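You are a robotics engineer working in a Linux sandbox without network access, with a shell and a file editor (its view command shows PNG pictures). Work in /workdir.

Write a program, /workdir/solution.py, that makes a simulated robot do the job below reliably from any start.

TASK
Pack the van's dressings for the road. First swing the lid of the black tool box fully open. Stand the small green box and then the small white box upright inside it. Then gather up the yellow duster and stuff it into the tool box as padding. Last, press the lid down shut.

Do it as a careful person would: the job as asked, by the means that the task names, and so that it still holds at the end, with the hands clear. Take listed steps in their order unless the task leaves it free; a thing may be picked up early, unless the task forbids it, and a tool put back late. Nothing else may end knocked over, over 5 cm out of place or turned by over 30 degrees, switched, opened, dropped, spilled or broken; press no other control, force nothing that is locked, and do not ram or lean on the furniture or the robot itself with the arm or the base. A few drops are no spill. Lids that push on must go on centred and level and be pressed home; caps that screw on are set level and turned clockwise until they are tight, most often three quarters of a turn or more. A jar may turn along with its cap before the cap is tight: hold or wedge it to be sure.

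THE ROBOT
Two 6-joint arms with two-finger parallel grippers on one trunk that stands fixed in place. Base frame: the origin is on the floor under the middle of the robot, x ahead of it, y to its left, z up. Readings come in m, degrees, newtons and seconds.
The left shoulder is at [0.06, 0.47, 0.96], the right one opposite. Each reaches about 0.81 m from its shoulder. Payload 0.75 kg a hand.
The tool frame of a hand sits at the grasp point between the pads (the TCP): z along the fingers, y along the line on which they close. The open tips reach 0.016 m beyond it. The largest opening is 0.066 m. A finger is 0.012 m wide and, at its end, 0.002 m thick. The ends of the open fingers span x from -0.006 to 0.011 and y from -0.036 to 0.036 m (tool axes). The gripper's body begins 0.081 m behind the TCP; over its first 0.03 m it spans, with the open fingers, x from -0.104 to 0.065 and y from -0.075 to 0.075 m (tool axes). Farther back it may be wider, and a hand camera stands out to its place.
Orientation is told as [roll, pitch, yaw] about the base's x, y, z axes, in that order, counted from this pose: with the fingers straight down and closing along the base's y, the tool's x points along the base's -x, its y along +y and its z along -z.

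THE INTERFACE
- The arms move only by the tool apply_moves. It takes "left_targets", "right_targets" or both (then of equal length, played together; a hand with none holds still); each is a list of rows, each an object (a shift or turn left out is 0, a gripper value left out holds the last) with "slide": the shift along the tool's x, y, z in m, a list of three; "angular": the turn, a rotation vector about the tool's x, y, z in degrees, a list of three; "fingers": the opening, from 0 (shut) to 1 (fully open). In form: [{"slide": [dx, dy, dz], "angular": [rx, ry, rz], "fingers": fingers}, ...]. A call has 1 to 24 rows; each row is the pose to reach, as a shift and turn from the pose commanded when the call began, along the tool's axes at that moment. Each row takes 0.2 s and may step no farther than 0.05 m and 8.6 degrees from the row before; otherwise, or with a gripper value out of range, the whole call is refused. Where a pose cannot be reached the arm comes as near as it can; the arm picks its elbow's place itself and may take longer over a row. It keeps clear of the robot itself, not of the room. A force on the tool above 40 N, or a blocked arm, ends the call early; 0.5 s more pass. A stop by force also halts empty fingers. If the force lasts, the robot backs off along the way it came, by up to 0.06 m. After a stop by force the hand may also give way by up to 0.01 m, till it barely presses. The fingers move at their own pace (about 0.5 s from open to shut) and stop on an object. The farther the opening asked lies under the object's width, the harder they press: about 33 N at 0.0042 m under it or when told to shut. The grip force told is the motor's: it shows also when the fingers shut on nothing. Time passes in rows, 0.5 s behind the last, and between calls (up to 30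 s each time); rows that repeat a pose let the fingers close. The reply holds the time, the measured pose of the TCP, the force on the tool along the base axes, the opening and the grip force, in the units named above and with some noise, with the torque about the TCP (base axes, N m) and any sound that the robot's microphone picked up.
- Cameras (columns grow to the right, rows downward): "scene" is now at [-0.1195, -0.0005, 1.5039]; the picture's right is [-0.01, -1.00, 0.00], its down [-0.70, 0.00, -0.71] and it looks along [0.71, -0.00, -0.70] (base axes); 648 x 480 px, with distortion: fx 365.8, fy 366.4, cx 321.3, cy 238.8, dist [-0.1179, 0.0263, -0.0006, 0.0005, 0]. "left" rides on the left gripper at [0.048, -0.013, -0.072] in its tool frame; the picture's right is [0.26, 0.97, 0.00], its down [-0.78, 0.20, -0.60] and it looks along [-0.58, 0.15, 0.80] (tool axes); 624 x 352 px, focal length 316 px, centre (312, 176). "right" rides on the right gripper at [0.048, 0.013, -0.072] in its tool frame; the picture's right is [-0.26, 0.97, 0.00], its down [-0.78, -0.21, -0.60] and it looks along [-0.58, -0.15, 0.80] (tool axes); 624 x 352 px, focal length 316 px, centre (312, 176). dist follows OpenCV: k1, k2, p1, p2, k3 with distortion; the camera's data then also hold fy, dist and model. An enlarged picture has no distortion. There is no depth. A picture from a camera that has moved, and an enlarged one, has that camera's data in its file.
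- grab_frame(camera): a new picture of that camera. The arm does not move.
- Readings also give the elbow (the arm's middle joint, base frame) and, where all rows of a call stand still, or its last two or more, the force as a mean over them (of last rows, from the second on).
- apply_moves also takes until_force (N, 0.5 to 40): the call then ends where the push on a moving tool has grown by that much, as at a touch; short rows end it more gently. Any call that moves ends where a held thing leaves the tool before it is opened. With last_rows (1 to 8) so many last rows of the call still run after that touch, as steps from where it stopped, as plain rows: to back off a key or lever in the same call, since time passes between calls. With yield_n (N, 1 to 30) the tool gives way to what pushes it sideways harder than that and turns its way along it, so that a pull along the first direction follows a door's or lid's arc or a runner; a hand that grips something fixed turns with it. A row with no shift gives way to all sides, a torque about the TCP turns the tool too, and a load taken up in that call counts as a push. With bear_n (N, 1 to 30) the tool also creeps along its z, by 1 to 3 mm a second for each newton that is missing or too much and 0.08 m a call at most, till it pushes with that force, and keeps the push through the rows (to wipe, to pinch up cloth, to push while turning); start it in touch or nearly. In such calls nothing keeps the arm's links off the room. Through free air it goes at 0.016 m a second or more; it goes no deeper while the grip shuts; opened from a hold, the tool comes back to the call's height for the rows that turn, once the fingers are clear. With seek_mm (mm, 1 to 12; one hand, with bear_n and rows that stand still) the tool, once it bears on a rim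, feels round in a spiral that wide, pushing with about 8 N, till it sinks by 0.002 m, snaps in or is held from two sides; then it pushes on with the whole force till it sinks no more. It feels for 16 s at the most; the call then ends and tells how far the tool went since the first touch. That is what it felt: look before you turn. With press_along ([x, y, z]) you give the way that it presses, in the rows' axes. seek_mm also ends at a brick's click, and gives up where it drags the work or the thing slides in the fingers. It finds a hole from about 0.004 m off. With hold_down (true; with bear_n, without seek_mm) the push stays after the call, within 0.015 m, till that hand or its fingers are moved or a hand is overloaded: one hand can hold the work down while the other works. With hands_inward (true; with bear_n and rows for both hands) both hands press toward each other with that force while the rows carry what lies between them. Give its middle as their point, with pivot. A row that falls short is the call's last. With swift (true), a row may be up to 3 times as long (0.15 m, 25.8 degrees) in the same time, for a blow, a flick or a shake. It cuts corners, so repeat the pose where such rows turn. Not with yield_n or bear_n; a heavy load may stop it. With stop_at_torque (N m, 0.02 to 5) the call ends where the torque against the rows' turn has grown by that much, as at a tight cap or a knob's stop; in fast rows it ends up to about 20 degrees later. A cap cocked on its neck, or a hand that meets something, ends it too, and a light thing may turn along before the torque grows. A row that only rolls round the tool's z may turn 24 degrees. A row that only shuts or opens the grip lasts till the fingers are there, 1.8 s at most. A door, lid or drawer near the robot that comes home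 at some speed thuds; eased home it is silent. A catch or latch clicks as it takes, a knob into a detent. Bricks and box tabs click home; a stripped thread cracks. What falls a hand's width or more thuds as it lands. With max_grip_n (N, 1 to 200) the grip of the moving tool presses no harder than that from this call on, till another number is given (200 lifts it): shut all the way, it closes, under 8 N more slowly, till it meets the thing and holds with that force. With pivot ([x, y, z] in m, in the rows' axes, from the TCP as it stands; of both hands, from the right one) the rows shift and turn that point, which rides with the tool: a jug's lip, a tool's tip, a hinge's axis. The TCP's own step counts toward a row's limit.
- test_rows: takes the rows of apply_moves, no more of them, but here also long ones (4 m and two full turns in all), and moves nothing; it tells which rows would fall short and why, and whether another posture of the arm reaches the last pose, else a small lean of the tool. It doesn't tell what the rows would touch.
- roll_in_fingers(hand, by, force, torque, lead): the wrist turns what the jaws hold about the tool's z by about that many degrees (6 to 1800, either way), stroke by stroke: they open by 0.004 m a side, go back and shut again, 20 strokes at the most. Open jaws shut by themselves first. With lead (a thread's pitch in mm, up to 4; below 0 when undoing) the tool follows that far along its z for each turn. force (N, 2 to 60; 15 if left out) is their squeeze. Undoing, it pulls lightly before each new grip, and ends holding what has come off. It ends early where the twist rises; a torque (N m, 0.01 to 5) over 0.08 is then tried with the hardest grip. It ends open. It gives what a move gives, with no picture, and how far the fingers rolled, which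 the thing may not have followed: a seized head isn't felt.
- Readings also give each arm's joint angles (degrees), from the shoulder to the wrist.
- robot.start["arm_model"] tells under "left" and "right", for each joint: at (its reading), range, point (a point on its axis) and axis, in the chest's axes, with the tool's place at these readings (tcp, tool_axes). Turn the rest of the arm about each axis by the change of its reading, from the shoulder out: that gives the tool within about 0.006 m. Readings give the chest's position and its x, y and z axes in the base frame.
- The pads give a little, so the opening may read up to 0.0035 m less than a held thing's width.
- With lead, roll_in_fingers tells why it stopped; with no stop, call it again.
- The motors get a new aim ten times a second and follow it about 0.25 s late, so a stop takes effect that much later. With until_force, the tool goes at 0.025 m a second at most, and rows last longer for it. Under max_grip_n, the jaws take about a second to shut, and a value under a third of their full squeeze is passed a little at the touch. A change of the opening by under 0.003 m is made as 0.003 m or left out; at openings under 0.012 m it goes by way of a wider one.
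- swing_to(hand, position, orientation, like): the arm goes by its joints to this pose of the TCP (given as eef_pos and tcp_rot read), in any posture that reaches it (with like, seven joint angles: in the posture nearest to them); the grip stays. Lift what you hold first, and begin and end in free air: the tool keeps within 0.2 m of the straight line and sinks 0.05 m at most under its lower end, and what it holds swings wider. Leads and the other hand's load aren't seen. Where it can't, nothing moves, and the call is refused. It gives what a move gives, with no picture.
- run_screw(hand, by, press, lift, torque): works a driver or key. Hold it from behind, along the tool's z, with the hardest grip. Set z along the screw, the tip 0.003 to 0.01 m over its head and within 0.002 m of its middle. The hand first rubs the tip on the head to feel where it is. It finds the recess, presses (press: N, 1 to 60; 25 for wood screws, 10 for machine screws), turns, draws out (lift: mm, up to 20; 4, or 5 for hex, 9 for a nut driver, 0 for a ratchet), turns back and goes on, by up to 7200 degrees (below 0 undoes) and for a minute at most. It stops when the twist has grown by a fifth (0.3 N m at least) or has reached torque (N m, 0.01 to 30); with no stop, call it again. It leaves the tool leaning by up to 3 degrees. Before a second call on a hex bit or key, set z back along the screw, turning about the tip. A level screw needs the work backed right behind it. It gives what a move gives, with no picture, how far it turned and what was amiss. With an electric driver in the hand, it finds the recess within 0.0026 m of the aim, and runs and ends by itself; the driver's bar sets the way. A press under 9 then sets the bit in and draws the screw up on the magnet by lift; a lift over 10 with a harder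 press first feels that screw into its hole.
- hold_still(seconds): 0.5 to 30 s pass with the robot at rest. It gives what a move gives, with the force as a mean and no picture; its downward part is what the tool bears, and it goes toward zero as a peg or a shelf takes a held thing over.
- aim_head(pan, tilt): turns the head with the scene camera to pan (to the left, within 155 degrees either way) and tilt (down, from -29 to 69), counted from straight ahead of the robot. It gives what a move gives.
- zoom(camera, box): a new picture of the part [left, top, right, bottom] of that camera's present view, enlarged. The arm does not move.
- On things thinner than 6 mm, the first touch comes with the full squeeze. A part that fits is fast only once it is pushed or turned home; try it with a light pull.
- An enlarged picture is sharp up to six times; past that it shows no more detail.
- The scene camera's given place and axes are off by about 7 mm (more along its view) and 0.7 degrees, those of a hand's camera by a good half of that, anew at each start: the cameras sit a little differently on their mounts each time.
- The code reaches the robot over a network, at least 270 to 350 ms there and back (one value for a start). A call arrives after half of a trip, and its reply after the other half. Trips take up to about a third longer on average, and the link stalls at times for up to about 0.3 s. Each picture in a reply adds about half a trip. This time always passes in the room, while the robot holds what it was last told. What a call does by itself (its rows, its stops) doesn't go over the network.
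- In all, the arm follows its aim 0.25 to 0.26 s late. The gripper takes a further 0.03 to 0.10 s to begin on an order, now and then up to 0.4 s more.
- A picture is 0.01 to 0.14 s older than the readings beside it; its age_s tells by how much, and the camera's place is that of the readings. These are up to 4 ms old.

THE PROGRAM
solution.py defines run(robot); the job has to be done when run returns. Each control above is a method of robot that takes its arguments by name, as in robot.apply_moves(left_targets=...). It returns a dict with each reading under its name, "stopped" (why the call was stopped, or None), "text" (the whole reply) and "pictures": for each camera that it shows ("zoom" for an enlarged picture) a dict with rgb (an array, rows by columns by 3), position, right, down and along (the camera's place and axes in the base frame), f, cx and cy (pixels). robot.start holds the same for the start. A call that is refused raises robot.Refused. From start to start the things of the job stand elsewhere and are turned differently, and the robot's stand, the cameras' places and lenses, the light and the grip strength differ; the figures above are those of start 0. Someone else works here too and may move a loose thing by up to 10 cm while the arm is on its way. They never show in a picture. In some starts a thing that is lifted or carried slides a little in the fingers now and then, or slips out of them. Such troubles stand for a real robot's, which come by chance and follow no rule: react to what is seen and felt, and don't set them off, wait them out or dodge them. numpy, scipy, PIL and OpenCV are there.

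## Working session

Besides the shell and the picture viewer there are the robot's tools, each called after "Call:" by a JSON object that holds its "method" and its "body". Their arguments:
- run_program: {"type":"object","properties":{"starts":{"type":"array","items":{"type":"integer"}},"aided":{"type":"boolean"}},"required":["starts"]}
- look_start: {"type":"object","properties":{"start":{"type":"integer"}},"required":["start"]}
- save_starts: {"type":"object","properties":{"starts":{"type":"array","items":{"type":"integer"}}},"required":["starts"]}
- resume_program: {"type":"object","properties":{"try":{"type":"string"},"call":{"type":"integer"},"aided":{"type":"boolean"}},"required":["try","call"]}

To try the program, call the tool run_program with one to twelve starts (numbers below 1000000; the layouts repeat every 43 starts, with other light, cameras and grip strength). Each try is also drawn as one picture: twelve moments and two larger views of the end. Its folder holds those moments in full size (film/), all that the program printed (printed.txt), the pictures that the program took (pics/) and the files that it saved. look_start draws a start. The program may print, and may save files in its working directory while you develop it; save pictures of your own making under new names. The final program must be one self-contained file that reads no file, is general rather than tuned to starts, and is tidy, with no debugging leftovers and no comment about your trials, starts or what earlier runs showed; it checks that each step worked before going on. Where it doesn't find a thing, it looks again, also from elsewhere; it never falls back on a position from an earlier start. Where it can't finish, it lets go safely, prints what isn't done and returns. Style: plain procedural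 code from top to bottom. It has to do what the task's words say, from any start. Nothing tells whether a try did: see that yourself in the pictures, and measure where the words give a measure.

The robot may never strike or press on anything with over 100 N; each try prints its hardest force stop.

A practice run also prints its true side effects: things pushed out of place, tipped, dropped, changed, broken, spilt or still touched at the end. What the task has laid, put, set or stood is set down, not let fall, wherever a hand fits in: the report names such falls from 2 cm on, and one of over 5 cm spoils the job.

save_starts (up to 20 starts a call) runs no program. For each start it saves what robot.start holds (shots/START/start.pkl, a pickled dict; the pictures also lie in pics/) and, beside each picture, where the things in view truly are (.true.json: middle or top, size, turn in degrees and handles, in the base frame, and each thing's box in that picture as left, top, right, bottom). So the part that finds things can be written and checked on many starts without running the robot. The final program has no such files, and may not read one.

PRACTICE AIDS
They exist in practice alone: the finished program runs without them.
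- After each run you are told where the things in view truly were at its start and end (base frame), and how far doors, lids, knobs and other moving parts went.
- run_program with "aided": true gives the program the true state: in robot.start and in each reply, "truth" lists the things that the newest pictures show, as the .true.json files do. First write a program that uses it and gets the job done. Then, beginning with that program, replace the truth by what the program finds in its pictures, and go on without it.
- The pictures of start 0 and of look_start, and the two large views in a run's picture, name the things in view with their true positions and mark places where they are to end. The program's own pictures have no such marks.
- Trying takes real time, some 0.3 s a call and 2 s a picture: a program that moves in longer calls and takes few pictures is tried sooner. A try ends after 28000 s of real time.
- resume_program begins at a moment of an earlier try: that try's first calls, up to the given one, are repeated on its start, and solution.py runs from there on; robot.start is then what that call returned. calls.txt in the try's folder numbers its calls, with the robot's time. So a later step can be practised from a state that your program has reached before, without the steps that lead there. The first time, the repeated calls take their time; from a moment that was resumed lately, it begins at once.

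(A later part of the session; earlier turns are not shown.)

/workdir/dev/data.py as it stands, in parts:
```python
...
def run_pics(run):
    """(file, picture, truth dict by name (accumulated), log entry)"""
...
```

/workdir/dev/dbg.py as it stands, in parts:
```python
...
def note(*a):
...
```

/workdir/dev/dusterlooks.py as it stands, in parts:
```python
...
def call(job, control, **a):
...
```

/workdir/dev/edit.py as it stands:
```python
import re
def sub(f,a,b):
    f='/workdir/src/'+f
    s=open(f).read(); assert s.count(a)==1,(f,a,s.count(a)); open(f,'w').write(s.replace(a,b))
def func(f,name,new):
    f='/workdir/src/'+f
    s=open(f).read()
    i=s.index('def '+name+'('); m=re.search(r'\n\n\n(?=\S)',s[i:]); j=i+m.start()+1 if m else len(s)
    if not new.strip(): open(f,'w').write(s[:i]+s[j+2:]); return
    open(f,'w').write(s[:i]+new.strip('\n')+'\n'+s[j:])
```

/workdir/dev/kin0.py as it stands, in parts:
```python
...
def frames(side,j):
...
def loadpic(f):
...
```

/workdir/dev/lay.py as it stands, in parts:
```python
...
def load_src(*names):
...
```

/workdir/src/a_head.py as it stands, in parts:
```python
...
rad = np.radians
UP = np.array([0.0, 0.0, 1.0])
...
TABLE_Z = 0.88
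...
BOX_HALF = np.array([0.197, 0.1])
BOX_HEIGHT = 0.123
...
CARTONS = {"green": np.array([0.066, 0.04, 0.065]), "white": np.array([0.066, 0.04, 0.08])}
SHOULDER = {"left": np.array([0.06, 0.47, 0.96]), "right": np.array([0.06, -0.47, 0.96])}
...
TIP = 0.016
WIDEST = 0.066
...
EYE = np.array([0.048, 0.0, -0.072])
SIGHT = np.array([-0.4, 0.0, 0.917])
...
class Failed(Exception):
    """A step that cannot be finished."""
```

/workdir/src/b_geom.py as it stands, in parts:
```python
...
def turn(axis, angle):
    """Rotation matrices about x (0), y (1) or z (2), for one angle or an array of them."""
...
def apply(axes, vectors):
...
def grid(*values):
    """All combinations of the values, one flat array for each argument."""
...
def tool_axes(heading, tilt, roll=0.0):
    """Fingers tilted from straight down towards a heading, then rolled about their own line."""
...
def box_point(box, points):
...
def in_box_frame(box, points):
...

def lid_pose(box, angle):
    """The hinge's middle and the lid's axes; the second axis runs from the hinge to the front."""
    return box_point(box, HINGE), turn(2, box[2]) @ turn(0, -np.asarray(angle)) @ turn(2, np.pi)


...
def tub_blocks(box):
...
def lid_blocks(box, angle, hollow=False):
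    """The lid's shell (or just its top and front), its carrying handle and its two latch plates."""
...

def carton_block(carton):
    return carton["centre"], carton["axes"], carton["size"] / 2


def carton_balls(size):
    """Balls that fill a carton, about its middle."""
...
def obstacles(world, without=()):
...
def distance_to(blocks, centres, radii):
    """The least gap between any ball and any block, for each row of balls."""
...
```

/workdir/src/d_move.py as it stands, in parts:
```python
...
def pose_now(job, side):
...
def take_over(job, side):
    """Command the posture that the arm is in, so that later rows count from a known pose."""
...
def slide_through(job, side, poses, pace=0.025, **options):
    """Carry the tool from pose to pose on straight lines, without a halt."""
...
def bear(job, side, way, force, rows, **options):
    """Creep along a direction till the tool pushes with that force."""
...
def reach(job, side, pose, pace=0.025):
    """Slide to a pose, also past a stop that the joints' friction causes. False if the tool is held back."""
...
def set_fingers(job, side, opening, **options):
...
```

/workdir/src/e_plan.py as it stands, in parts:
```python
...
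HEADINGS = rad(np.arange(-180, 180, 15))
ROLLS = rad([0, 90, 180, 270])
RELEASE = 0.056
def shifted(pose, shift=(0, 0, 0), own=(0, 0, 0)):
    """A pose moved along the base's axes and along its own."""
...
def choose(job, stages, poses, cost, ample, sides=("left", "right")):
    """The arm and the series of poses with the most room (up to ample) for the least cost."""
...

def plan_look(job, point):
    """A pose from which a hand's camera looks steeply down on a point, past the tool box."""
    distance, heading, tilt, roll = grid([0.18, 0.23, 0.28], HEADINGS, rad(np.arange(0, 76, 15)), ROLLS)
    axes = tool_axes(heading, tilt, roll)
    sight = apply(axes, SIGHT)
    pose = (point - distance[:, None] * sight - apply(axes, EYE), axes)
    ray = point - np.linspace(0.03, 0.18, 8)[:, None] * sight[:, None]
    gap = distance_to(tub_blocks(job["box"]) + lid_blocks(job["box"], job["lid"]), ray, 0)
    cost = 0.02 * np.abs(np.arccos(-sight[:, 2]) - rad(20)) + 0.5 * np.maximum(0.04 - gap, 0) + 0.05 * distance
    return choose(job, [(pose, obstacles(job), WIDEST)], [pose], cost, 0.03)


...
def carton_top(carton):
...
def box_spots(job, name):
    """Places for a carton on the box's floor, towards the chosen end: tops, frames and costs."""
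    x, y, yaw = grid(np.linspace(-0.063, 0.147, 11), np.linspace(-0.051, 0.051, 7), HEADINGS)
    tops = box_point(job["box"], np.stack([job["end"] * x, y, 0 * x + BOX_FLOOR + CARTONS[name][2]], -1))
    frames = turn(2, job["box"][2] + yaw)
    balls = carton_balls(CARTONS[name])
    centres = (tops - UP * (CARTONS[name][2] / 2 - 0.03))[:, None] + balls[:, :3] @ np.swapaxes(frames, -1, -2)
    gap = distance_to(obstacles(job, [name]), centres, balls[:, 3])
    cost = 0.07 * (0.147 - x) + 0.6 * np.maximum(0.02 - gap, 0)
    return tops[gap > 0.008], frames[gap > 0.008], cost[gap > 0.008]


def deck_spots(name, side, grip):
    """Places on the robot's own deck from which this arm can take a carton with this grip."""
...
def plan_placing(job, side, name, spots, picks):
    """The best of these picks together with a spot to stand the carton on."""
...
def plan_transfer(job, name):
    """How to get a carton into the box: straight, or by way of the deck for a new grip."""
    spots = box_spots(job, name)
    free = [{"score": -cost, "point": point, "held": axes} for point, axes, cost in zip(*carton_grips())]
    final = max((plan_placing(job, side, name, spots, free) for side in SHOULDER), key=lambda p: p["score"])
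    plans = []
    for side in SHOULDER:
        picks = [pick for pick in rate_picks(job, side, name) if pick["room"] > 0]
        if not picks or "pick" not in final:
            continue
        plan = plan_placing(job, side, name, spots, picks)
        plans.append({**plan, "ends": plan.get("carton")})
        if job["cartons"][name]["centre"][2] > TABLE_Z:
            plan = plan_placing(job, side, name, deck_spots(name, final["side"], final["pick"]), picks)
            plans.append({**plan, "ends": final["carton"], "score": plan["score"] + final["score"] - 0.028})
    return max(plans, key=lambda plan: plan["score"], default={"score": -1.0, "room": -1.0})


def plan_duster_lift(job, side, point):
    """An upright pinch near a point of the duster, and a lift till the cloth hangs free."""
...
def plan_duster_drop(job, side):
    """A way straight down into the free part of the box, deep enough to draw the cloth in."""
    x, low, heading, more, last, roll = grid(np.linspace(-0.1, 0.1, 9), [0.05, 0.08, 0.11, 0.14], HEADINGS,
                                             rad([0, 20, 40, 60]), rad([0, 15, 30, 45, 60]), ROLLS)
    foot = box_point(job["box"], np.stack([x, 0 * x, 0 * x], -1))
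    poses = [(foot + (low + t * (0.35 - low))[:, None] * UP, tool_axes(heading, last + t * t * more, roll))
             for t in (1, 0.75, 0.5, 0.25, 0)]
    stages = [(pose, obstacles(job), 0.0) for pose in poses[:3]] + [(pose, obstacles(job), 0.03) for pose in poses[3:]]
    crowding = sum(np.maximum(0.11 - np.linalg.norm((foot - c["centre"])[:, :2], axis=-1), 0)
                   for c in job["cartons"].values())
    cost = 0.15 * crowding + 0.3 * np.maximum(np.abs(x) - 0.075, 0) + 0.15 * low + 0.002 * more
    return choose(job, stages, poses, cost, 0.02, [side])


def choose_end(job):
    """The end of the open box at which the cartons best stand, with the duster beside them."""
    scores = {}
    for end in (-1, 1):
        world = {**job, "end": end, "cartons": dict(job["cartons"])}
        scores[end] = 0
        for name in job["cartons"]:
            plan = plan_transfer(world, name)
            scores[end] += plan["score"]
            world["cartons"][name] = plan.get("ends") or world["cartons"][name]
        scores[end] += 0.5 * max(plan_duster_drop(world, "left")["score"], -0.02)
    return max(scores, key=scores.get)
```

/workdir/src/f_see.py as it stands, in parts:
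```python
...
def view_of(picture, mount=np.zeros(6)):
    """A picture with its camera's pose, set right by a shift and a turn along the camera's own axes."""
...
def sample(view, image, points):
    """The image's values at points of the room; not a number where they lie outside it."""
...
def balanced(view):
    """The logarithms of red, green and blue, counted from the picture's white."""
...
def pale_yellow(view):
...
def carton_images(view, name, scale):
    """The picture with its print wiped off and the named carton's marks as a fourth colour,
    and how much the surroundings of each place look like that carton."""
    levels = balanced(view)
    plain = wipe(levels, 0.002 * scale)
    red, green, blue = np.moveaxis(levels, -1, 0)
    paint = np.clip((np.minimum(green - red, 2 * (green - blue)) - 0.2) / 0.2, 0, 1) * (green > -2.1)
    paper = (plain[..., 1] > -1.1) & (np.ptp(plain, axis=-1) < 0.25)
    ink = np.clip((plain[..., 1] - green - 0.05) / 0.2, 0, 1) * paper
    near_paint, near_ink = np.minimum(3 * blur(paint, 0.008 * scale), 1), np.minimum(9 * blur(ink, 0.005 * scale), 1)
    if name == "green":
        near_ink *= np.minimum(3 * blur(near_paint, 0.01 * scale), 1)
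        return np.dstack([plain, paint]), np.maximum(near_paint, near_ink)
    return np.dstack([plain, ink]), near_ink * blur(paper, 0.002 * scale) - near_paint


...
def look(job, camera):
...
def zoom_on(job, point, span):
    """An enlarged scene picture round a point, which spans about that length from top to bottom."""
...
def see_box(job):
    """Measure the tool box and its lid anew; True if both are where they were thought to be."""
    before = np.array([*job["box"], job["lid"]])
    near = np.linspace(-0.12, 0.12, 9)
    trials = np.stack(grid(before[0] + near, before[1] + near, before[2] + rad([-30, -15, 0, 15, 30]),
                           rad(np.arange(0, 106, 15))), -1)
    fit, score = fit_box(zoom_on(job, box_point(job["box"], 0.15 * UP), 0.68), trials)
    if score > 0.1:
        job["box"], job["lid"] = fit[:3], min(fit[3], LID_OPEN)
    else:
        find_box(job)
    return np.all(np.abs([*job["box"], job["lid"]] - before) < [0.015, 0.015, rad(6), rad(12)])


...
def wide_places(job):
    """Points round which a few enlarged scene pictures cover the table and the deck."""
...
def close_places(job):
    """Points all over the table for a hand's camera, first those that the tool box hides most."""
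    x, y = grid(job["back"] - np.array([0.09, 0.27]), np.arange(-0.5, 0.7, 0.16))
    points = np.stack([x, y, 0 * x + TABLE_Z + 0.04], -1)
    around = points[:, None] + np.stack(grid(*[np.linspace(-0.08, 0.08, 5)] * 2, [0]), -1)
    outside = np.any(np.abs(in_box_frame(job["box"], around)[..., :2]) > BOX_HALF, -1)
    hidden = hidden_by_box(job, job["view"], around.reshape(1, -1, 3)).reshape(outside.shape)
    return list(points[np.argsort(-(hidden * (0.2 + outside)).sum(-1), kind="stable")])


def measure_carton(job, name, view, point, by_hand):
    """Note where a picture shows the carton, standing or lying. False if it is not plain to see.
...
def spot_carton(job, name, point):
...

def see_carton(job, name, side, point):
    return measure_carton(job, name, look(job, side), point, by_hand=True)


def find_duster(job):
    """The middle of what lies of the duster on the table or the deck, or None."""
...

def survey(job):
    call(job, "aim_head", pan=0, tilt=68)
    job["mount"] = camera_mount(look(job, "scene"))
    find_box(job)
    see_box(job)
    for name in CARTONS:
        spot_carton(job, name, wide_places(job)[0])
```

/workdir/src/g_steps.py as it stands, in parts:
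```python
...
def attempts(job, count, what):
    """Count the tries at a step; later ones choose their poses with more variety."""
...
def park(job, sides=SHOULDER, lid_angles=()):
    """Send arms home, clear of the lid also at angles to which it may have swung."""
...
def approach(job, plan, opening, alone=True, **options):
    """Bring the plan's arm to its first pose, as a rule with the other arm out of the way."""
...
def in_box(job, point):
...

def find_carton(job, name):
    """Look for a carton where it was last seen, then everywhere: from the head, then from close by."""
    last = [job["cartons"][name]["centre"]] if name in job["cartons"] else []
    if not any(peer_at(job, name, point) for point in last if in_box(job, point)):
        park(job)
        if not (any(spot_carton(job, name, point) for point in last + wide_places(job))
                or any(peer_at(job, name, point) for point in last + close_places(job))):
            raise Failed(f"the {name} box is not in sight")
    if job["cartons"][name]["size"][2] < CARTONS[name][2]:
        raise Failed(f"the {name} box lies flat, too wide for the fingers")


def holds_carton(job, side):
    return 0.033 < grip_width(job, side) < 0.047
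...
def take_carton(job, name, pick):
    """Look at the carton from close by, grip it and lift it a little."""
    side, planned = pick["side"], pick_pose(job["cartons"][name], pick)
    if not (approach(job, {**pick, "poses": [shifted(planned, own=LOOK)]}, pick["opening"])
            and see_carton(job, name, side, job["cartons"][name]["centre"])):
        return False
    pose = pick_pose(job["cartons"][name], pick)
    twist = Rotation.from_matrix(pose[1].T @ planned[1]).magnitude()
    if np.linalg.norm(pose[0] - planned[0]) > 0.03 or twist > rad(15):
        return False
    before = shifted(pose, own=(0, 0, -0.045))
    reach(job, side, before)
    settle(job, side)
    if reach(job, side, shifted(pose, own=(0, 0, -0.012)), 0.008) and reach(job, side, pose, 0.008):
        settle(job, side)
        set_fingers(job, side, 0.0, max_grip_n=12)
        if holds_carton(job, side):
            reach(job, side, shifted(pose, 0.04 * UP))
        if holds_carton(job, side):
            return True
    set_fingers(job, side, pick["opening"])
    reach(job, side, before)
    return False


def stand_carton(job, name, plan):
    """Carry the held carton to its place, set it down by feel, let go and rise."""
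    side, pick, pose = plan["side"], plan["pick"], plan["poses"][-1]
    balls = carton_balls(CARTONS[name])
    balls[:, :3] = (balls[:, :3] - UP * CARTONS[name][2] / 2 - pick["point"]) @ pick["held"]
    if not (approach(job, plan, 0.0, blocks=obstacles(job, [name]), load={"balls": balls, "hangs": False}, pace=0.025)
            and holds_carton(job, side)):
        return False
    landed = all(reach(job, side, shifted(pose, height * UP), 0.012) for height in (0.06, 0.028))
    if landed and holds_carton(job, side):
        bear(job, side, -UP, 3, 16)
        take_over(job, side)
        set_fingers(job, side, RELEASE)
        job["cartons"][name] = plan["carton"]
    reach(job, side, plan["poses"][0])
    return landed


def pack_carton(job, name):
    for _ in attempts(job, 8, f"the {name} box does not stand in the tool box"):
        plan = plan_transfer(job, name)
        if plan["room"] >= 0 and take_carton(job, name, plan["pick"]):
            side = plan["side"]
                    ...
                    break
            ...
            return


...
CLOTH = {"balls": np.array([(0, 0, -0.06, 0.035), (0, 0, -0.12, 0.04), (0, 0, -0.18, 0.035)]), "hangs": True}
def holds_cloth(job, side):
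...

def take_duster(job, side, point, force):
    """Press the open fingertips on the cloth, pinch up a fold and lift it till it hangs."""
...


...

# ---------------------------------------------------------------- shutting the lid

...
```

View /tmp/s.png

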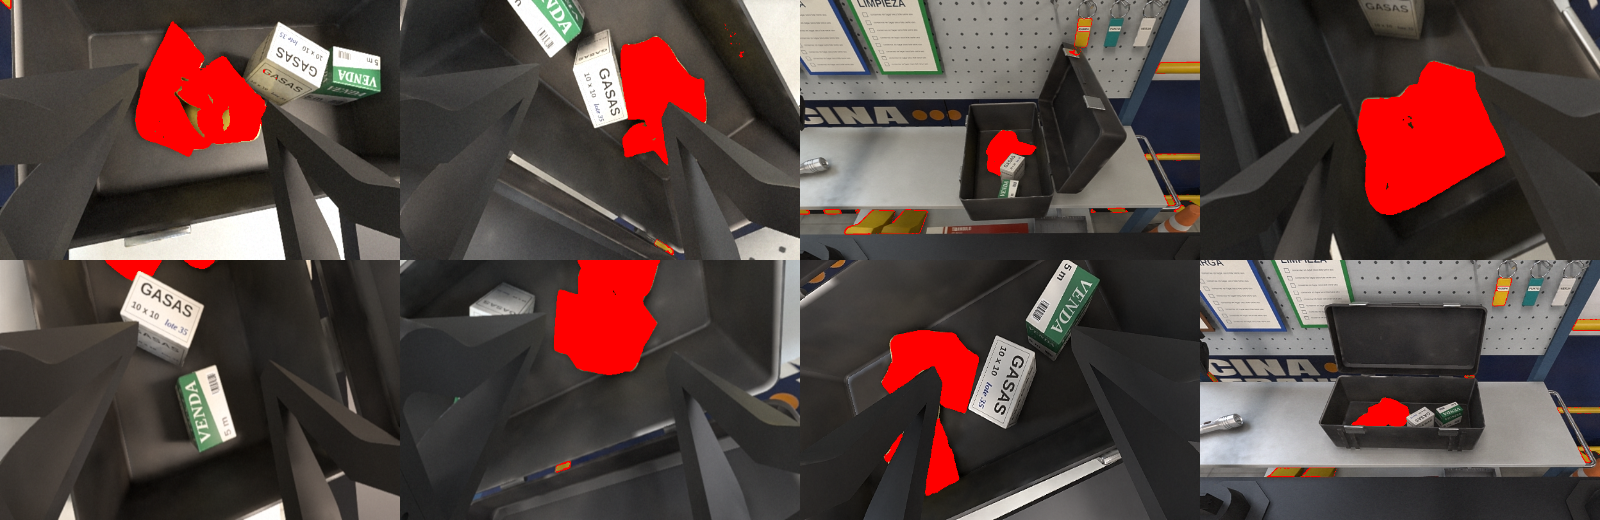

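```bash
cd /workdir/dev && cat > q3.py <<'EOF'
from lay import *
from data import *
import cv2,sys
S=load_src()
ims=[]
for f in sys.argv[2:]:
    v=S.view_of(loadpic('../runs/'+f+'.png')); pl,lk=S.carton_images(v,sys.argv[1],1300)
    ims.append(np.hstack([v['rgb'],cv2.cvtColor(np.uint8(np.clip(lk,0,1)*255),cv2.COLOR_GRAY2RGB)]))
    l=S.balanced(v); m=(l[...,1]-l[...,0]>.1)&(l[...,1]>-1.5); print(np.percentile((l[...,1]-l[...,0])[m],[25,50,75]),np.percentile((l[...,1]-l[...,2])[m],[25,50,75]),np.median(v['rgb'][m],0))
cv2.imwrite('/tmp/s.png',np.vstack(ims)[:,:,::-1])
EOF
python3 q3.py green 019_start43/pics/054_right 019_start44/pics/094_left 019_start73/pics/071_right
```

```text
[0.1311655  0.18947172 0.2762742 ] [0.10453606 0.15348911 0.19879174] [116. 131. 103.]
[0.15695024 0.22581339 0.31271315] [0.11777544 0.21404123 0.27295327] [ 99. 142. 109.]
[0.38916421 0.47724581 0.56775975] [0.19833899 0.22628927 0.2618618 ] [ 63. 126.  89.]
```

View /tmp/s.png

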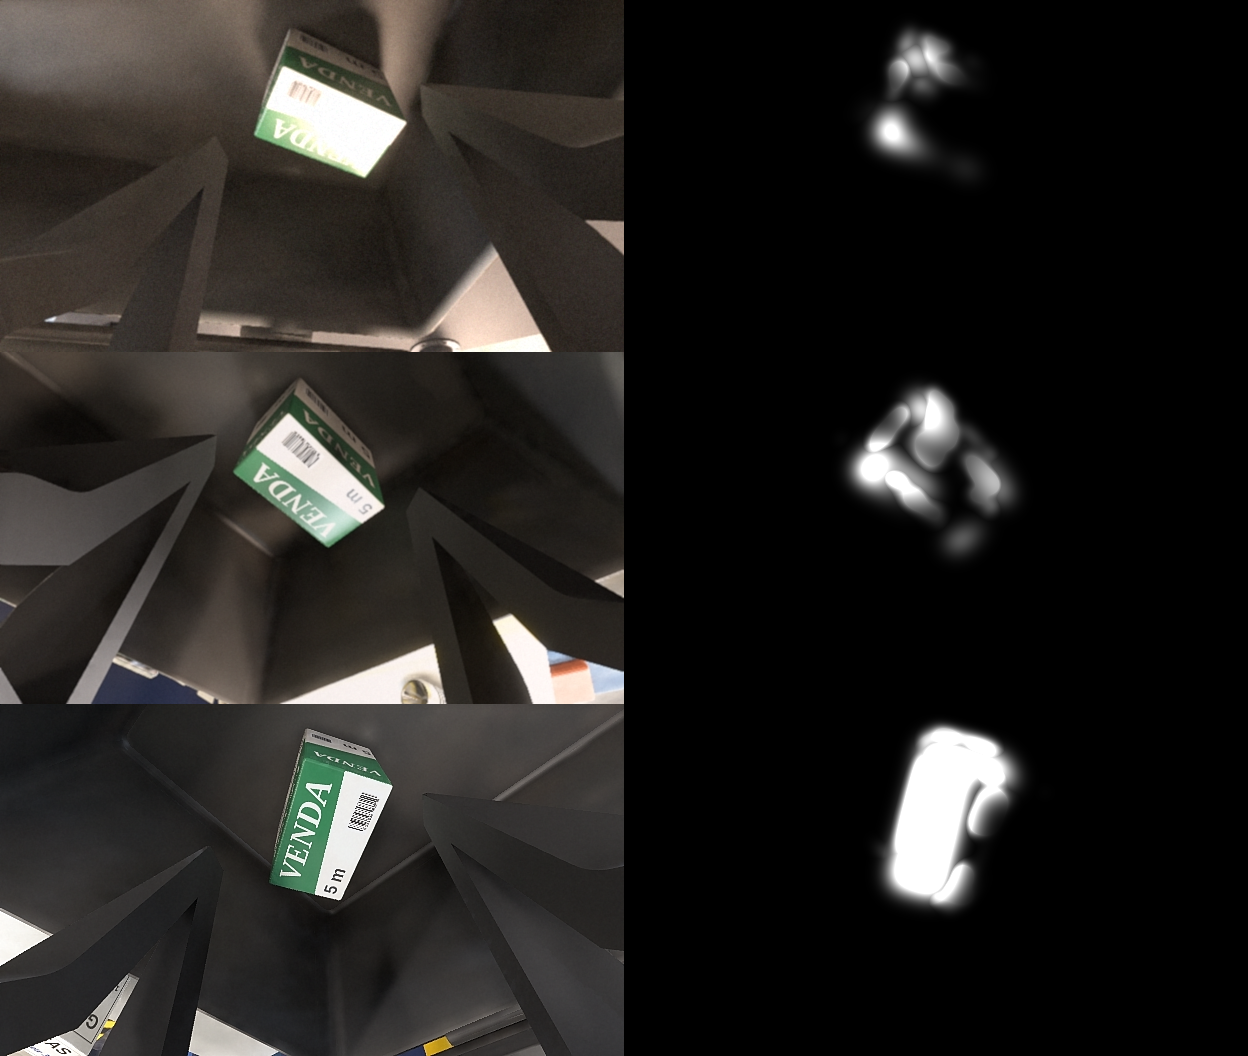

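```bash
cd /workdir/dev && cat > /tmp/e3.py <<'EOF'
from edit import *
sub('f_see.py','2 * (green - blue)) - 0.2) / 0.2','2 * (green - blue)) - 0.15) / 0.2')

# planning
func('e_plan.py','plan_look','''
def plan_look(job, point, unlike=()):
    """A pose from which a hand's camera looks steeply down on a point, past the tool box,
    and along another line of sight than those given."""
    distance, heading, tilt, roll = grid([0.18, 0.23, 0.28], HEADINGS, rad(np.arange(0, 76, 15)), ROLLS)
    axes = tool_axes(heading, tilt, roll)
    sight = apply(axes, SIGHT)
    pose = (point - distance[:, None] * sight - apply(axes, EYE), axes)
    ray = point - np.linspace(0.03, 0.18, 8)[:, None] * sight[:, None]
    gap = distance_to(tub_blocks(job["box"]) + lid_blocks(job["box"], job["lid"]), ray, 0)
    cost = 0.02 * np.abs(np.arccos(-sight[:, 2]) - rad(20)) + 0.5 * np.maximum(0.04 - gap, 0) + 0.05 * distance
    cost += sum(0.05 * np.maximum(0.5 - np.linalg.norm(sight - other, axis=-1), 0) for other in unlike)
    return choose(job, [(pose, obstacles(job), WIDEST)], [pose], cost, 0.03)
''')
sub('e_plan.py','''    cost = 0.07 * (0.147 - x) + 0.6 * np.maximum(0.02 - gap, 0)
    return tops[gap > 0.008], frames[gap > 0.008], cost[gap > 0.008]''',
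'''    others = [carton_block(carton) for other, carton in job["cartons"].items() if other != name]
    gap = np.minimum(gap, distance_to(others, centres, balls[:, 3]) - 0.01)
    cost = 0.07 * (0.147 - x) + 0.6 * np.maximum(0.02 - gap, 0)
    return tops[gap > 0.008], frames[gap > 0.008], cost[gap > 0.008]''')
sub('e_plan.py','''grid(np.linspace(-0.1, 0.1, 9), [0.05, 0.08, 0.11, 0.14], HEADINGS,
                                             rad([0, 20, 40, 60]), rad([0, 15, 30, 45, 60]), ROLLS)''',
'''grid(np.linspace(-0.125, 0.125, 11), [0.05, 0.08, 0.11, 0.14], HEADINGS,
                                             rad([0, 20, 40, 60]), rad(np.arange(0, 76, 15)), ROLLS)''')
sub('e_plan.py','''        if job["cartons"][name]["centre"][2] > TABLE_Z:
''','''        if job["cartons"][name]["centre"][2] > TABLE_Z or not upright(job["cartons"][name]):
''')
sub('b_geom.py','''def carton_block(carton):''','''def upright(carton):
    return carton["axes"][2, 2] > 0.9


def carton_block(carton):''')
sub('b_geom.py','''def lid_pose(box, angle):''','''def in_box(box, points, margin=0.0):
    return np.all(np.abs(in_box_frame(box, points)[..., :2]) < BOX_HALF + margin, -1)


def lid_pose(box, angle):''')
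sub('f_see.py','''    outside = np.any(np.abs(in_box_frame(job["box"], around)[..., :2]) > BOX_HALF, -1)
''','''    outside = ~in_box(job["box"], around)
''')
sub('f_see.py','''    """Measure the tool box and its lid anew; True if both are where they were thought to be."""
''','''    """Measure the tool box and its lid anew. What stands in the box has moved along with it."""
''')
sub('f_see.py','''    return np.all(np.abs([*job["box"], job["lid"]] - before) < [0.015, 0.015, rad(6), rad(12)])
''','''    for carton in job["cartons"].values():
        if in_box(before, carton["centre"]):
            carton["centre"] = box_point(job["box"], in_box_frame(before, carton["centre"]))
            carton["axes"] = turn(2, job["box"][2] - before[2]) @ carton["axes"]
''')
sub('f_see.py','''    before = np.array([*job["box"], job["lid"]])
''','''    before = job["box"]
''')
func('g_steps.py','in_box','')
func('g_steps.py','peer_at','''
def views_of(job, point, count):
    """Bring a hand's camera to different places over a point, and yield a picture from each."""
    sights = []
    for _ in range(count):
        plan = plan_look(job, point, sights)
        if approach(job, plan, WIDEST):
            sights.append(plan["poses"][0][1] @ SIGHT)
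            yield look(job, plan["side"])


def peer_at(job, name, point, count=1):
    """Look for a carton near a point from close by, and once more if it is off the middle of the picture."""
    if not any(measure_carton(job, name, view, point, by_hand=True) for view in views_of(job, point, count)):
        return False
    found = job["cartons"][name]["centre"]
    return np.linalg.norm(found - point) < 0.03 or any(
        measure_carton(job, name, view, found, by_hand=True) for view in views_of(job, found, 2))
''')
func('g_steps.py','find_carton','''
def find_carton(job, name):
    """Look for a carton where it was last seen, then everywhere: from the head, then from close by."""
    park(job)
    see_box(job)
    last = [job["cartons"][name]["centre"]] if name in job["cartons"] else []
    if not (any(spot_carton(job, name, point) or peer_at(job, name, point, 3) for point in last)
            or any(park(job) or spot_carton(job, name, point) for point in wide_places(job))
            or any(peer_at(job, name, point) for point in close_places(job))):
        raise Failed(f"the {name} box is not in sight")
    if abs(job["cartons"][name]["axes"][2, 1]) > 0.9:
        raise Failed(f"the {name} box lies flat, too wide for the fingers")
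''')
func('f_see.py','see_carton','')
sub('g_steps.py','''see_carton(job, name, side, job["cartons"][name]["centre"])):''','''measure_carton(job, name, look(job, side), job["cartons"][name]["centre"], by_hand=True)):''')
func('g_steps.py','stand_carton','''
def stand_carton(job, name, plan):
    """Carry the held carton to its place, set it down by feel, let go and rise.
    It stays in the hand if it comes to rest too high, on something else."""
    side, pick, pose = plan["side"], plan["pick"], plan["poses"][-1]
    balls = carton_balls(CARTONS[name])
    balls[:, :3] = (balls[:, :3] - UP * CARTONS[name][2] / 2 - pick["point"]) @ pick["held"]
    if not (approach(job, plan, 0.0, blocks=obstacles(job, [name]), load={"balls": balls, "hangs": False}, pace=0.025)
            and holds_carton(job, side)):
        return
    if all(reach(job, side, shifted(pose, height * UP), 0.012) for height in (0.06, 0.028)):
        bear(job, side, -UP, 3, 16)
        take_over(job, side)
        if pose_now(job, side)[0][2] < pose[0][2] + 0.02:
            set_fingers(job, side, RELEASE)
            job["cartons"][name] = plan["carton"]
    reach(job, side, plan["poses"][0])
''')
func('g_steps.py','pack_carton','''
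def set_down(job, name, plan):
    """Stand the held carton down; if that fails, look at the box again and choose a place anew."""
    side = plan["side"]
    for _ in attempts(job, 4, f"the {name} box cannot be set down"):
        stand_carton(job, name, plan)
        if not holds_carton(job, side):
            return
        see_box(job)
        spots = (deck_spots(name, side, plan["pick"]) if plan["carton"]["centre"][2] < TABLE_Z
                 else box_spots(job, name))
        plan = {**plan, **plan_placing(job, side, name, spots, [plan["pick"]])}


def pack_carton(job, name):
    for _ in attempts(job, 8, f"the {name} box does not stand in the tool box"):
        plan = plan_transfer(job, name)
        if plan["room"] >= 0 and take_carton(job, name, plan["pick"]):
            set_down(job, name, plan)
        find_carton(job, name)
        if in_box(job["box"], job["cartons"][name]["centre"]) and upright(job["cartons"][name]):
            return
''')
EOF
PYTHONPATH=. python3 /tmp/e3.py; grep -n "in_box(job," ../src/*.py; python3 q1.py hand > o2.txt; paste <(cut -c1-20 o1.txt) <(sed 's/.*->//' o1.txt) <(sed 's/.*->//' o2.txt) | awk 'NR%2'; cat p10.py | head -40
```

```text
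014_start44 029_righ	 [  3   2   0]  -4 0.88 0.70 1.4s	 [  3   3   0]  -4 0.88 0.68 1.4s
014_start44 091_left	 [ -4   2   0]   1 0.91 0.67 1.4s	 [ -4   2   0]   1 0.91 0.67 1.4s
014_start44 141_righ	 [  4   1  -1]   0 0.86 0.55 0.69 1.9s	 [  4   1  -1]   0 0.86 0.55 0.69 1.9s
014_start44 180_left	 [  1  -1  -1]  -1 0.82 0.66 0.69 1.9s	 [  1  -1  -1]  -1 0.82 0.66 0.69 1.9s
014_start49 031_righ	 no 0.49 0.41 1.1s	 no 0.50 0.43 1.1s
014_start49 052_righ	 [  0 -14   2]   0 0.93 0.70 1.1s	 [  0 -14   2]   0 0.93 0.70 1.3s
014_start49 070_righ	 [  1 -12  10]   0 0.85 0.71 0.9s	 [  2 -11   5]  -1 0.85 0.71 1.4s
014_start49 087_righ	 [ 12  -8   7]  -7 0.85 0.69 0.9s	 [ 11  -9   7]  -7 0.84 0.69 1.3s
014_start49 102_righ	 [ 12 -10   6]  -9 0.81 0.70 0.9s	 [ 12 -10   6]  -9 0.81 0.69 1.3s
014_start49 126_righ	 [  8  -6   6]  -4 0.77 0.63 0.9s	 [  9   0   4]  -4 0.78 0.64 1.3s
014_start49 142_righ	 [  2  -5   3]  -2 0.82 0.65 0.9s	 [  2  -5   3]  -2 0.88 0.70 1.3s
014_start49 156_left	 no 0.23 0.5s	 no 0.24 0.8s
014_start66 029_righ	 [  7 -10  -4]   1 0.83 0.73 0.9s	 [  7 -11  -4]  -2 0.84 0.73 1.4s
014_start66 113_righ	 [ -4   2  -1]   0 0.91 0.61 0.75 1.2s	 [ -4   2  -1]   0 0.91 0.61 0.75 1.9s
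014_start66 184_left	 [ -5   3   2]   0 0.90 0.73 0.72 1.2s	 [ -5   3   2]   0 0.90 0.74 0.72 1.9s
019_start43 029_righ	 [ -2   0  -3]   0 0.87 0.59 1.4s	 [ -2   0  -2]   0 0.89 0.60 1.4s
019_start43 062_righ	 [  0  -5   2]   6 0.73 0.62 0.58 1.9s	 [  0  -5   2]   6 0.73 0.62 0.58 2.0s
019_start44 030_righ	 [  3   4   0]  -9 0.89 0.69 1.4s	 [  3   3   0]  -6 0.89 0.74 1.4s
019_start44 069_left	 [  2  -4   1]  -2 0.89 0.55 1.4s	 [  2  -4   1]  -2 0.89 0.58 1.4s
019_start44 101_righ	 [  3   0  -2]   0 0.87 0.56 0.72 1.9s	 [  3   0  -2]   0 0.87 0.56 0.72 2.0s
019_start44 151_left	 [ -2  -3   2]  -2 0.86 0.73 0.71 1.2s	 [ -2  -3   2]  -2 0.86 0.73 0.71 2.0s
019_start49 034_righ	 [ 61 -24   5] -85 0.75 0.71 0.8s	 [ 61 -24   6] -85 0.75 0.66 1.4s
019_start49 054_righ	 [ 10 -10   6]  -9 0.82 0.70 0.8s	 [ 10 -10   6]  -9 0.82 0.69 1.4s
019_start49 072_righ	 [ 68 -25   4]  -1 0.73 0.71 0.8s	 [ 58 -34   1]  86 0.72 0.71 1.4s
019_start49 092_righ	 [  8 -11   6] -10 0.81 0.70 0.9s	 [  7 -11   6] -10 0.80 0.70 1.4s
019_start49 105_righ	 [ -4 -12  -2]  -2 0.80 0.64 0.9s	 [ -4 -12  -1]  -2 0.81 0.65 1.4s
019_start49 122_righ	 [  3  -6   4]  -2 0.88 0.68 0.9s	 [  3  -6   4]  -2 0.89 0.68 1.4s
019_start49 165_left	 [  1   5   0]   0 0.97 0.71 1.0s	 [  1   5   0]   0 0.97 0.71 1.4s
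019_start49 194_left	 [ -2   1  -4]   0 0.85 0.61 0.72 1.9s	 [ -2   1  -4]   0 0.85 0.61 0.72 2.0s
019_start73 048_righ	 [  1   0   0]   1 0.94 0.56 1.4s	 [  1   0   0]   1 0.94 0.59 1.4s
019_start73 076_righ	 [ -3   0   0]   0 0.77 0.69 0.65 2.0s	 [ -3   0   0]   0 0.77 0.69 0.65 2.0s
019_start73 089_righ	 [  7   1   4]   1 0.79 0.58 0.68 1.9s	 [  7   1   4]   1 0.79 0.58 0.68 2.0s
from p6 import *
for i in range(int(sys.argv[1]),60,2):
    c=loadpic(f'/workdir/shots/{i}/pics/000_scene.png'); w=truth_world(things_of(i),S); v=S.view_of(c); t=time.time()
    S.call=lambda *a,**k:{'pictures':{'scene':c}}
    job={'mount':np.zeros(6)}; sc=[]
    if not hasattr(S,'_fb'): S._fb=S.fit_box
    def fb(*a): r=S._fb(*a); sc.append(r[1]); return r
    S.fit_box=fb
    S.find_box(job); e=np.array([*job['box'],job['lid']])-[*w['box'],w['lid']]; e[2]=(e[2]+np.pi)%(2*np.pi)-np.pi
    d=S.find_duster(job); cs=[]
    for n in S.CARTONS:
        k,s=S.fit_carton(v,n,S.CARTONS[n],S.table_places(job)[0],.24,False); cs.append('%3.0f/%.2f'%(np.linalg.norm(k['centre']-w['cartons'][n]['centre'])*1e3,s))
    print('%2d'%i,'back %3.0f'%((job['back']-w['back'])*1e3),(e*[1e3,1e3,57.3,57.3]).round(0).astype(int),'%.2f'%sc[0],'duster',((d-w['duster'])[:2]*1e3).astype(int),*cs,flush=True)
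```

```bash
cd /workdir/dev && cat > /tmp/e4.py <<'EOF'
from edit import *
sub('g_steps.py','''        spots = (deck_spots(name, side, plan["pick"]) if plan["carton"]["centre"][2] < TABLE_Z
                 else box_spots(job, name))
        plan = {**plan, **plan_placing(job, side, name, spots, [plan["pick"]])}
''','''        tried = carton_top(plan["carton"])
        on_deck = plan["carton"]["centre"][2] < TABLE_Z
        tops, frames, cost = deck_spots(name, side, plan["pick"]) if on_deck else box_spots(job, name)
        cost = cost + 0.02 * (np.linalg.norm(tops - tried, axis=-1) < 0.04)
        plan = {**plan, **plan_placing(job, side, name, (tops, frames, cost), [plan["pick"]])}
''')
sub('f_see.py','''def survey(job):''','''def cloth_at_box(job, view):
    """Where a picture shows the duster, in the plane of the tool box's rim: low inside, and on or over the rim."""
    x, y = np.meshgrid(*(np.arange(-half - 0.05, half + 0.05, 0.004) for half in BOX_HALF), indexing="ij")
    points = box_point(job["box"], np.stack([x, y, 0 * x + BOX_HEIGHT], -1))
    rays = points - view["position"]
    inside = in_box(job["box"], points, 0.008) & in_box(job["box"], points - 0.03 * rays / rays[..., 2:], 0.008)
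    cloth = ndimage.binary_opening(sample(view, pale_yellow(view), points) > 0.5)
    cloth = ndimage.binary_propagation(ndimage.binary_erosion(cloth, iterations=3), mask=cloth)
    return points[cloth & inside], points[cloth & ~inside]


def survey(job):''')
sub('e_plan.py','''def choose_end(job):''','''def plan_tuck(job, point):
    """Shut fingertips that push the cloth down inside the wall over which it hangs at a point."""
    inset, low, heading, tilt, roll = grid([0.025, 0.04, 0.055], [0.02, 0.04, 0.06, 0.08], HEADINGS,
                                           rad(np.arange(0, 61, 15)), ROLLS)
    inner = BOX_HALF - inset[:, None]
    spots = np.clip(in_box_frame(job["box"], point)[:2], -inner, inner)
    axes = tool_axes(heading, tilt, roll)
    poses = [shifted((box_point(job["box"], np.column_stack([spots, low + t * (0.17 - low)])), axes), own=(0, 0, -TIP))
             for t in (1, 0.5, 0)]
    return choose(job, [(pose, obstacles(job), 0.0) for pose in poses], poses, 0.3 * inset + 0.2 * low, 0.012)


def choose_end(job):''')
s=open('../src/g_steps.py').read()
a=s.index('def take_duster'); b=s.index('# ---------------------------------------------------------------- shutting')
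s=s[:a]+'''def take_duster(job, plan, force):
    """Press the open fingertips on the cloth, pinch up a fold and lift it till it hangs."""
    if not approach(job, plan, WIDEST):
        return False
    side, (above, touch) = plan["side"], plan["poses"][:2]
    slide_through(job, side, [shifted(touch, 0.008 * UP)])
    bear(job, side, -UP, force, 10)
    job[side]["opening"] = 0.0
    bear(job, side, -UP, force, 7, max_grip_n=200)
    take_over(job, side)
    if holds_cloth(job, side):
        slide_through(job, side, plan["poses"][2:], 0.02)
        return True
    reach(job, side, shifted(touch, 0.015 * UP))
    set_fingers(job, side, WIDEST)
    reach(job, side, above)
    return False


def lower_duster(job, plan):
    """Let the hanging cloth come to rest over the box, lower it in and let go."""
    side = plan["side"]
    for _ in attempts(job, 4, "the duster cannot be brought over the tool box"):
        if approach(job, plan, 0.0, load=CLOTH, pace=0.025):
            break
    call(job, "hold_still", seconds=1)
    slide_through(job, side, plan["poses"][1:], 0.012)
    set_fingers(job, side, 0.03)
    slide_through(job, side, plan["poses"][-2:0:-1], 0.015)


def fetch_duster(job, point, force):
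    """Carry the duster from a point into the box, with the arm that has the most room for it."""
    lifts = [plan_duster_lift(job, side, point) for side in SHOULDER]
    plans = [(lift, plan_duster_drop(job, lift["side"])) for lift in lifts if lift["room"] >= 0]
    if plans:
        lift, drop = max(plans, key=lambda pair: pair[0]["score"] + pair[1]["score"])
        if drop["room"] >= 0 and take_duster(job, lift, force):
            lower_duster(job, drop)
            job["padded"] = drop["poses"][-1][0]


def check_duster(job):
    """Whether the duster is seen in the box, and a point where it hangs over the rim, if there is one."""
    point = np.array([*job.get("padded", job["box"])[:2], TABLE_Z + BOX_HEIGHT - 0.03])
    seen = False
    for view in itertools.chain([zoom_on(job, point, 0.6)], views_of(job, point, 2)):
        inside, astray = cloth_at_box(job, view)
        seen |= len(inside) > 60
        if len(astray) > 12:
            return seen, astray[np.argmin(np.linalg.norm(astray - np.median(astray, 0), axis=-1))]
    return seen, None


def tuck_in(job, point):
    plan = plan_tuck(job, point)
    if approach(job, plan, 0.0):
        slide_through(job, plan["side"], plan["poses"][1:], 0.012)
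        reach(job, plan["side"], plan["poses"][0])


def pack_duster(job):
    for attempt in attempts(job, 10, "the duster is not all in the tool box"):
        park(job)
        see_box(job)
        point = find_duster(job)
        if point is not None:
            fetch_duster(job, point, min(20 + 3 * attempt, 29))
            continue
        seen, astray = check_duster(job)
        if astray is not None:
            tuck_in(job, astray)
        elif seen:
            return


'''+s[b:]
open('../src/g_steps.py','w').write(s)
EOF
PYTHONPATH=. python3 /tmp/e4.py
cat > wrap.py <<'EOF'
def _wrap(name):
    f = globals()[name]
    def g(job, *a, **k):
        t = time.process_time(); r = f(job, *a, **k)
        if isinstance(r, dict): note(name, *[x for x in a if isinstance(x, str)], r.get('side'), 'room', r['room'], 'pick', r.get('pick', {}).get('room'), 'cpu %.1f' % (time.process_time() - t))
        elif name == 'cloth_at_box': note(name, len(r[0]), len(r[1]), in_box_frame(job['box'], np.median(r[1], 0)) if len(r[1]) else '')
        elif not (name in ('travel', 'reach') and r): note(name, *[x for x in a if isinstance(x, str)], '->', r)
        return r
    globals()[name] = g
for _n in 'plan_lid_push plan_lid_pinch plan_lid_press plan_box_shift plan_duster_lift plan_tuck plan_look choose_end take_carton take_duster press_lid draw_lid travel reach find_duster lid_overlap cloth_at_box measure_carton'.split(): _wrap(_n)
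_take = take_carton
def take_carton(job, name, pick):
    note('TAKE', name, pick['side'], 'room', pick['room']); return _take(job, name, pick)
_stand = stand_carton
def stand_carton(job, name, plan):
    note('STAND', name, 'room', plan['room'], plan['carton']['centre']); return _stand(job, name, plan)
_lower = lower_duster
def lower_duster(job, plan):
    note('DROP room', plan['room'], in_box_frame(job['box'], plan['poses'][-1][0])); return _lower(job, plan)
_fitc = fit_carton
def fit_carton(view, name, lie, *a):
    c, s = _fitc(view, name, lie, *a)
    note('fit', name, 'up' if lie[2, 2] > .9 else 'lying', c['centre'], '%.0f' % np.degrees(np.arctan2(c['axes'][1, 0], c['axes'][0, 0])), '%.2f' % s); return c, s
_fitb = fit_box
def fit_box(view, trials):
    f, s = _fitb(view, trials); note('fitbox', f[:2], '%.1f lid %.1f  %.2f' % (*np.degrees(f[2:]), s)); return f, s
_run = run
def run(robot):
    try: _run(robot)
    finally: print(*_NOTES, sep='\n')
EOF
cat > q4.py <<'EOF'
from lay import *
from data import *
import sys
S=load_src()
for r,fs in (('49',['234_left','238_left','240_zoom']),('44',['178_right','184_left','186_zoom']),('73',['132_left','138_right','141_zoom'])):
    run='../runs/019_start'+r
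    for f,c,T,now,e in run_pics(run):
        if any(x in f for x in fs):
            v=S.view_of(c,np.load(run+'/mount.npy')*('zoom' in f)); a,b=S.cloth_at_box(e['world'],v); print(f,len(a),len(b))
EOF
python3 q4.py; cat f11.py
```

```text
../runs/019_start49/pics/234_left.png 337 0
../runs/019_start49/pics/238_left.png 246 0
../runs/019_start49/pics/240_zoom.png 722 0
../runs/019_start44/pics/178_right.png 394 0
../runs/019_start44/pics/184_left.png 0 0
../runs/019_start44/pics/186_zoom.png 0 0
../runs/019_start73/pics/132_left.png 259 0
../runs/019_start73/pics/138_right.png 173 0
../runs/019_start73/pics/141_zoom.png 595 0
from f10 import *
import pickle
W={**pickle.load(open('/tmp/w0.pkl','rb')),**pickle.load(open('/tmp/w1.pkl','rb'))}
def drop(job, side):
    x, y, low, heading, more, last, roll = grid(np.linspace(-0.12, 0.12, 7), [-0.025,0,0.025], [0.05, 0.08, 0.11], HEADINGS,
                                             rad([0, 20, 40, 60]), rad([0, 15, 30, 45, 60, 70]), ROLLS)
    foot = box_point(job["box"], np.stack([x, y, 0 * x], -1))
    poses = [(foot + (low + t * (0.35 - low))[:, None] * UP, tool_axes(heading, last + t * t * more, roll))
             for t in (1, 0.75, 0.5, 0.25, 0)]
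    stages = [(pose, obstacles(job), 0.0) for pose in poses[:3]] + [(pose, obstacles(job), 0.025) for pose in poses[3:]]
    crowding = sum(np.maximum(0.13 - np.linalg.norm((foot - c["centre"])[:, :2], axis=-1), 0)
                   for c in job["cartons"].values())
    p=choose(job, stages, poses, 0.15 * crowding + 0.15 * low + 0.002 * more+0.2*np.abs(y), 0.02, [side])
    k=p['index']; p['st']=[int(1000*clearance(p['side'],joints_for(p['side'],P[0][k],P[1][k]),b,o)[0]) for P,b,o in stages]
    p['y']=y[k]; p['h']=np.degrees([heading[k],more[k],roll[k]]).round()
    return p
for i in (0,4,5,9,14,26,34,40,21,35):
    w=W[i]; t=time.time(); p=drop(w,'left'); print(i,w['box'].round(2),d(p,w),p['st'],p['y'],p['h'],np.degrees(joints_for('left',*p['poses'][-1])).round(),'%.1f'%(time.time()-t))
```

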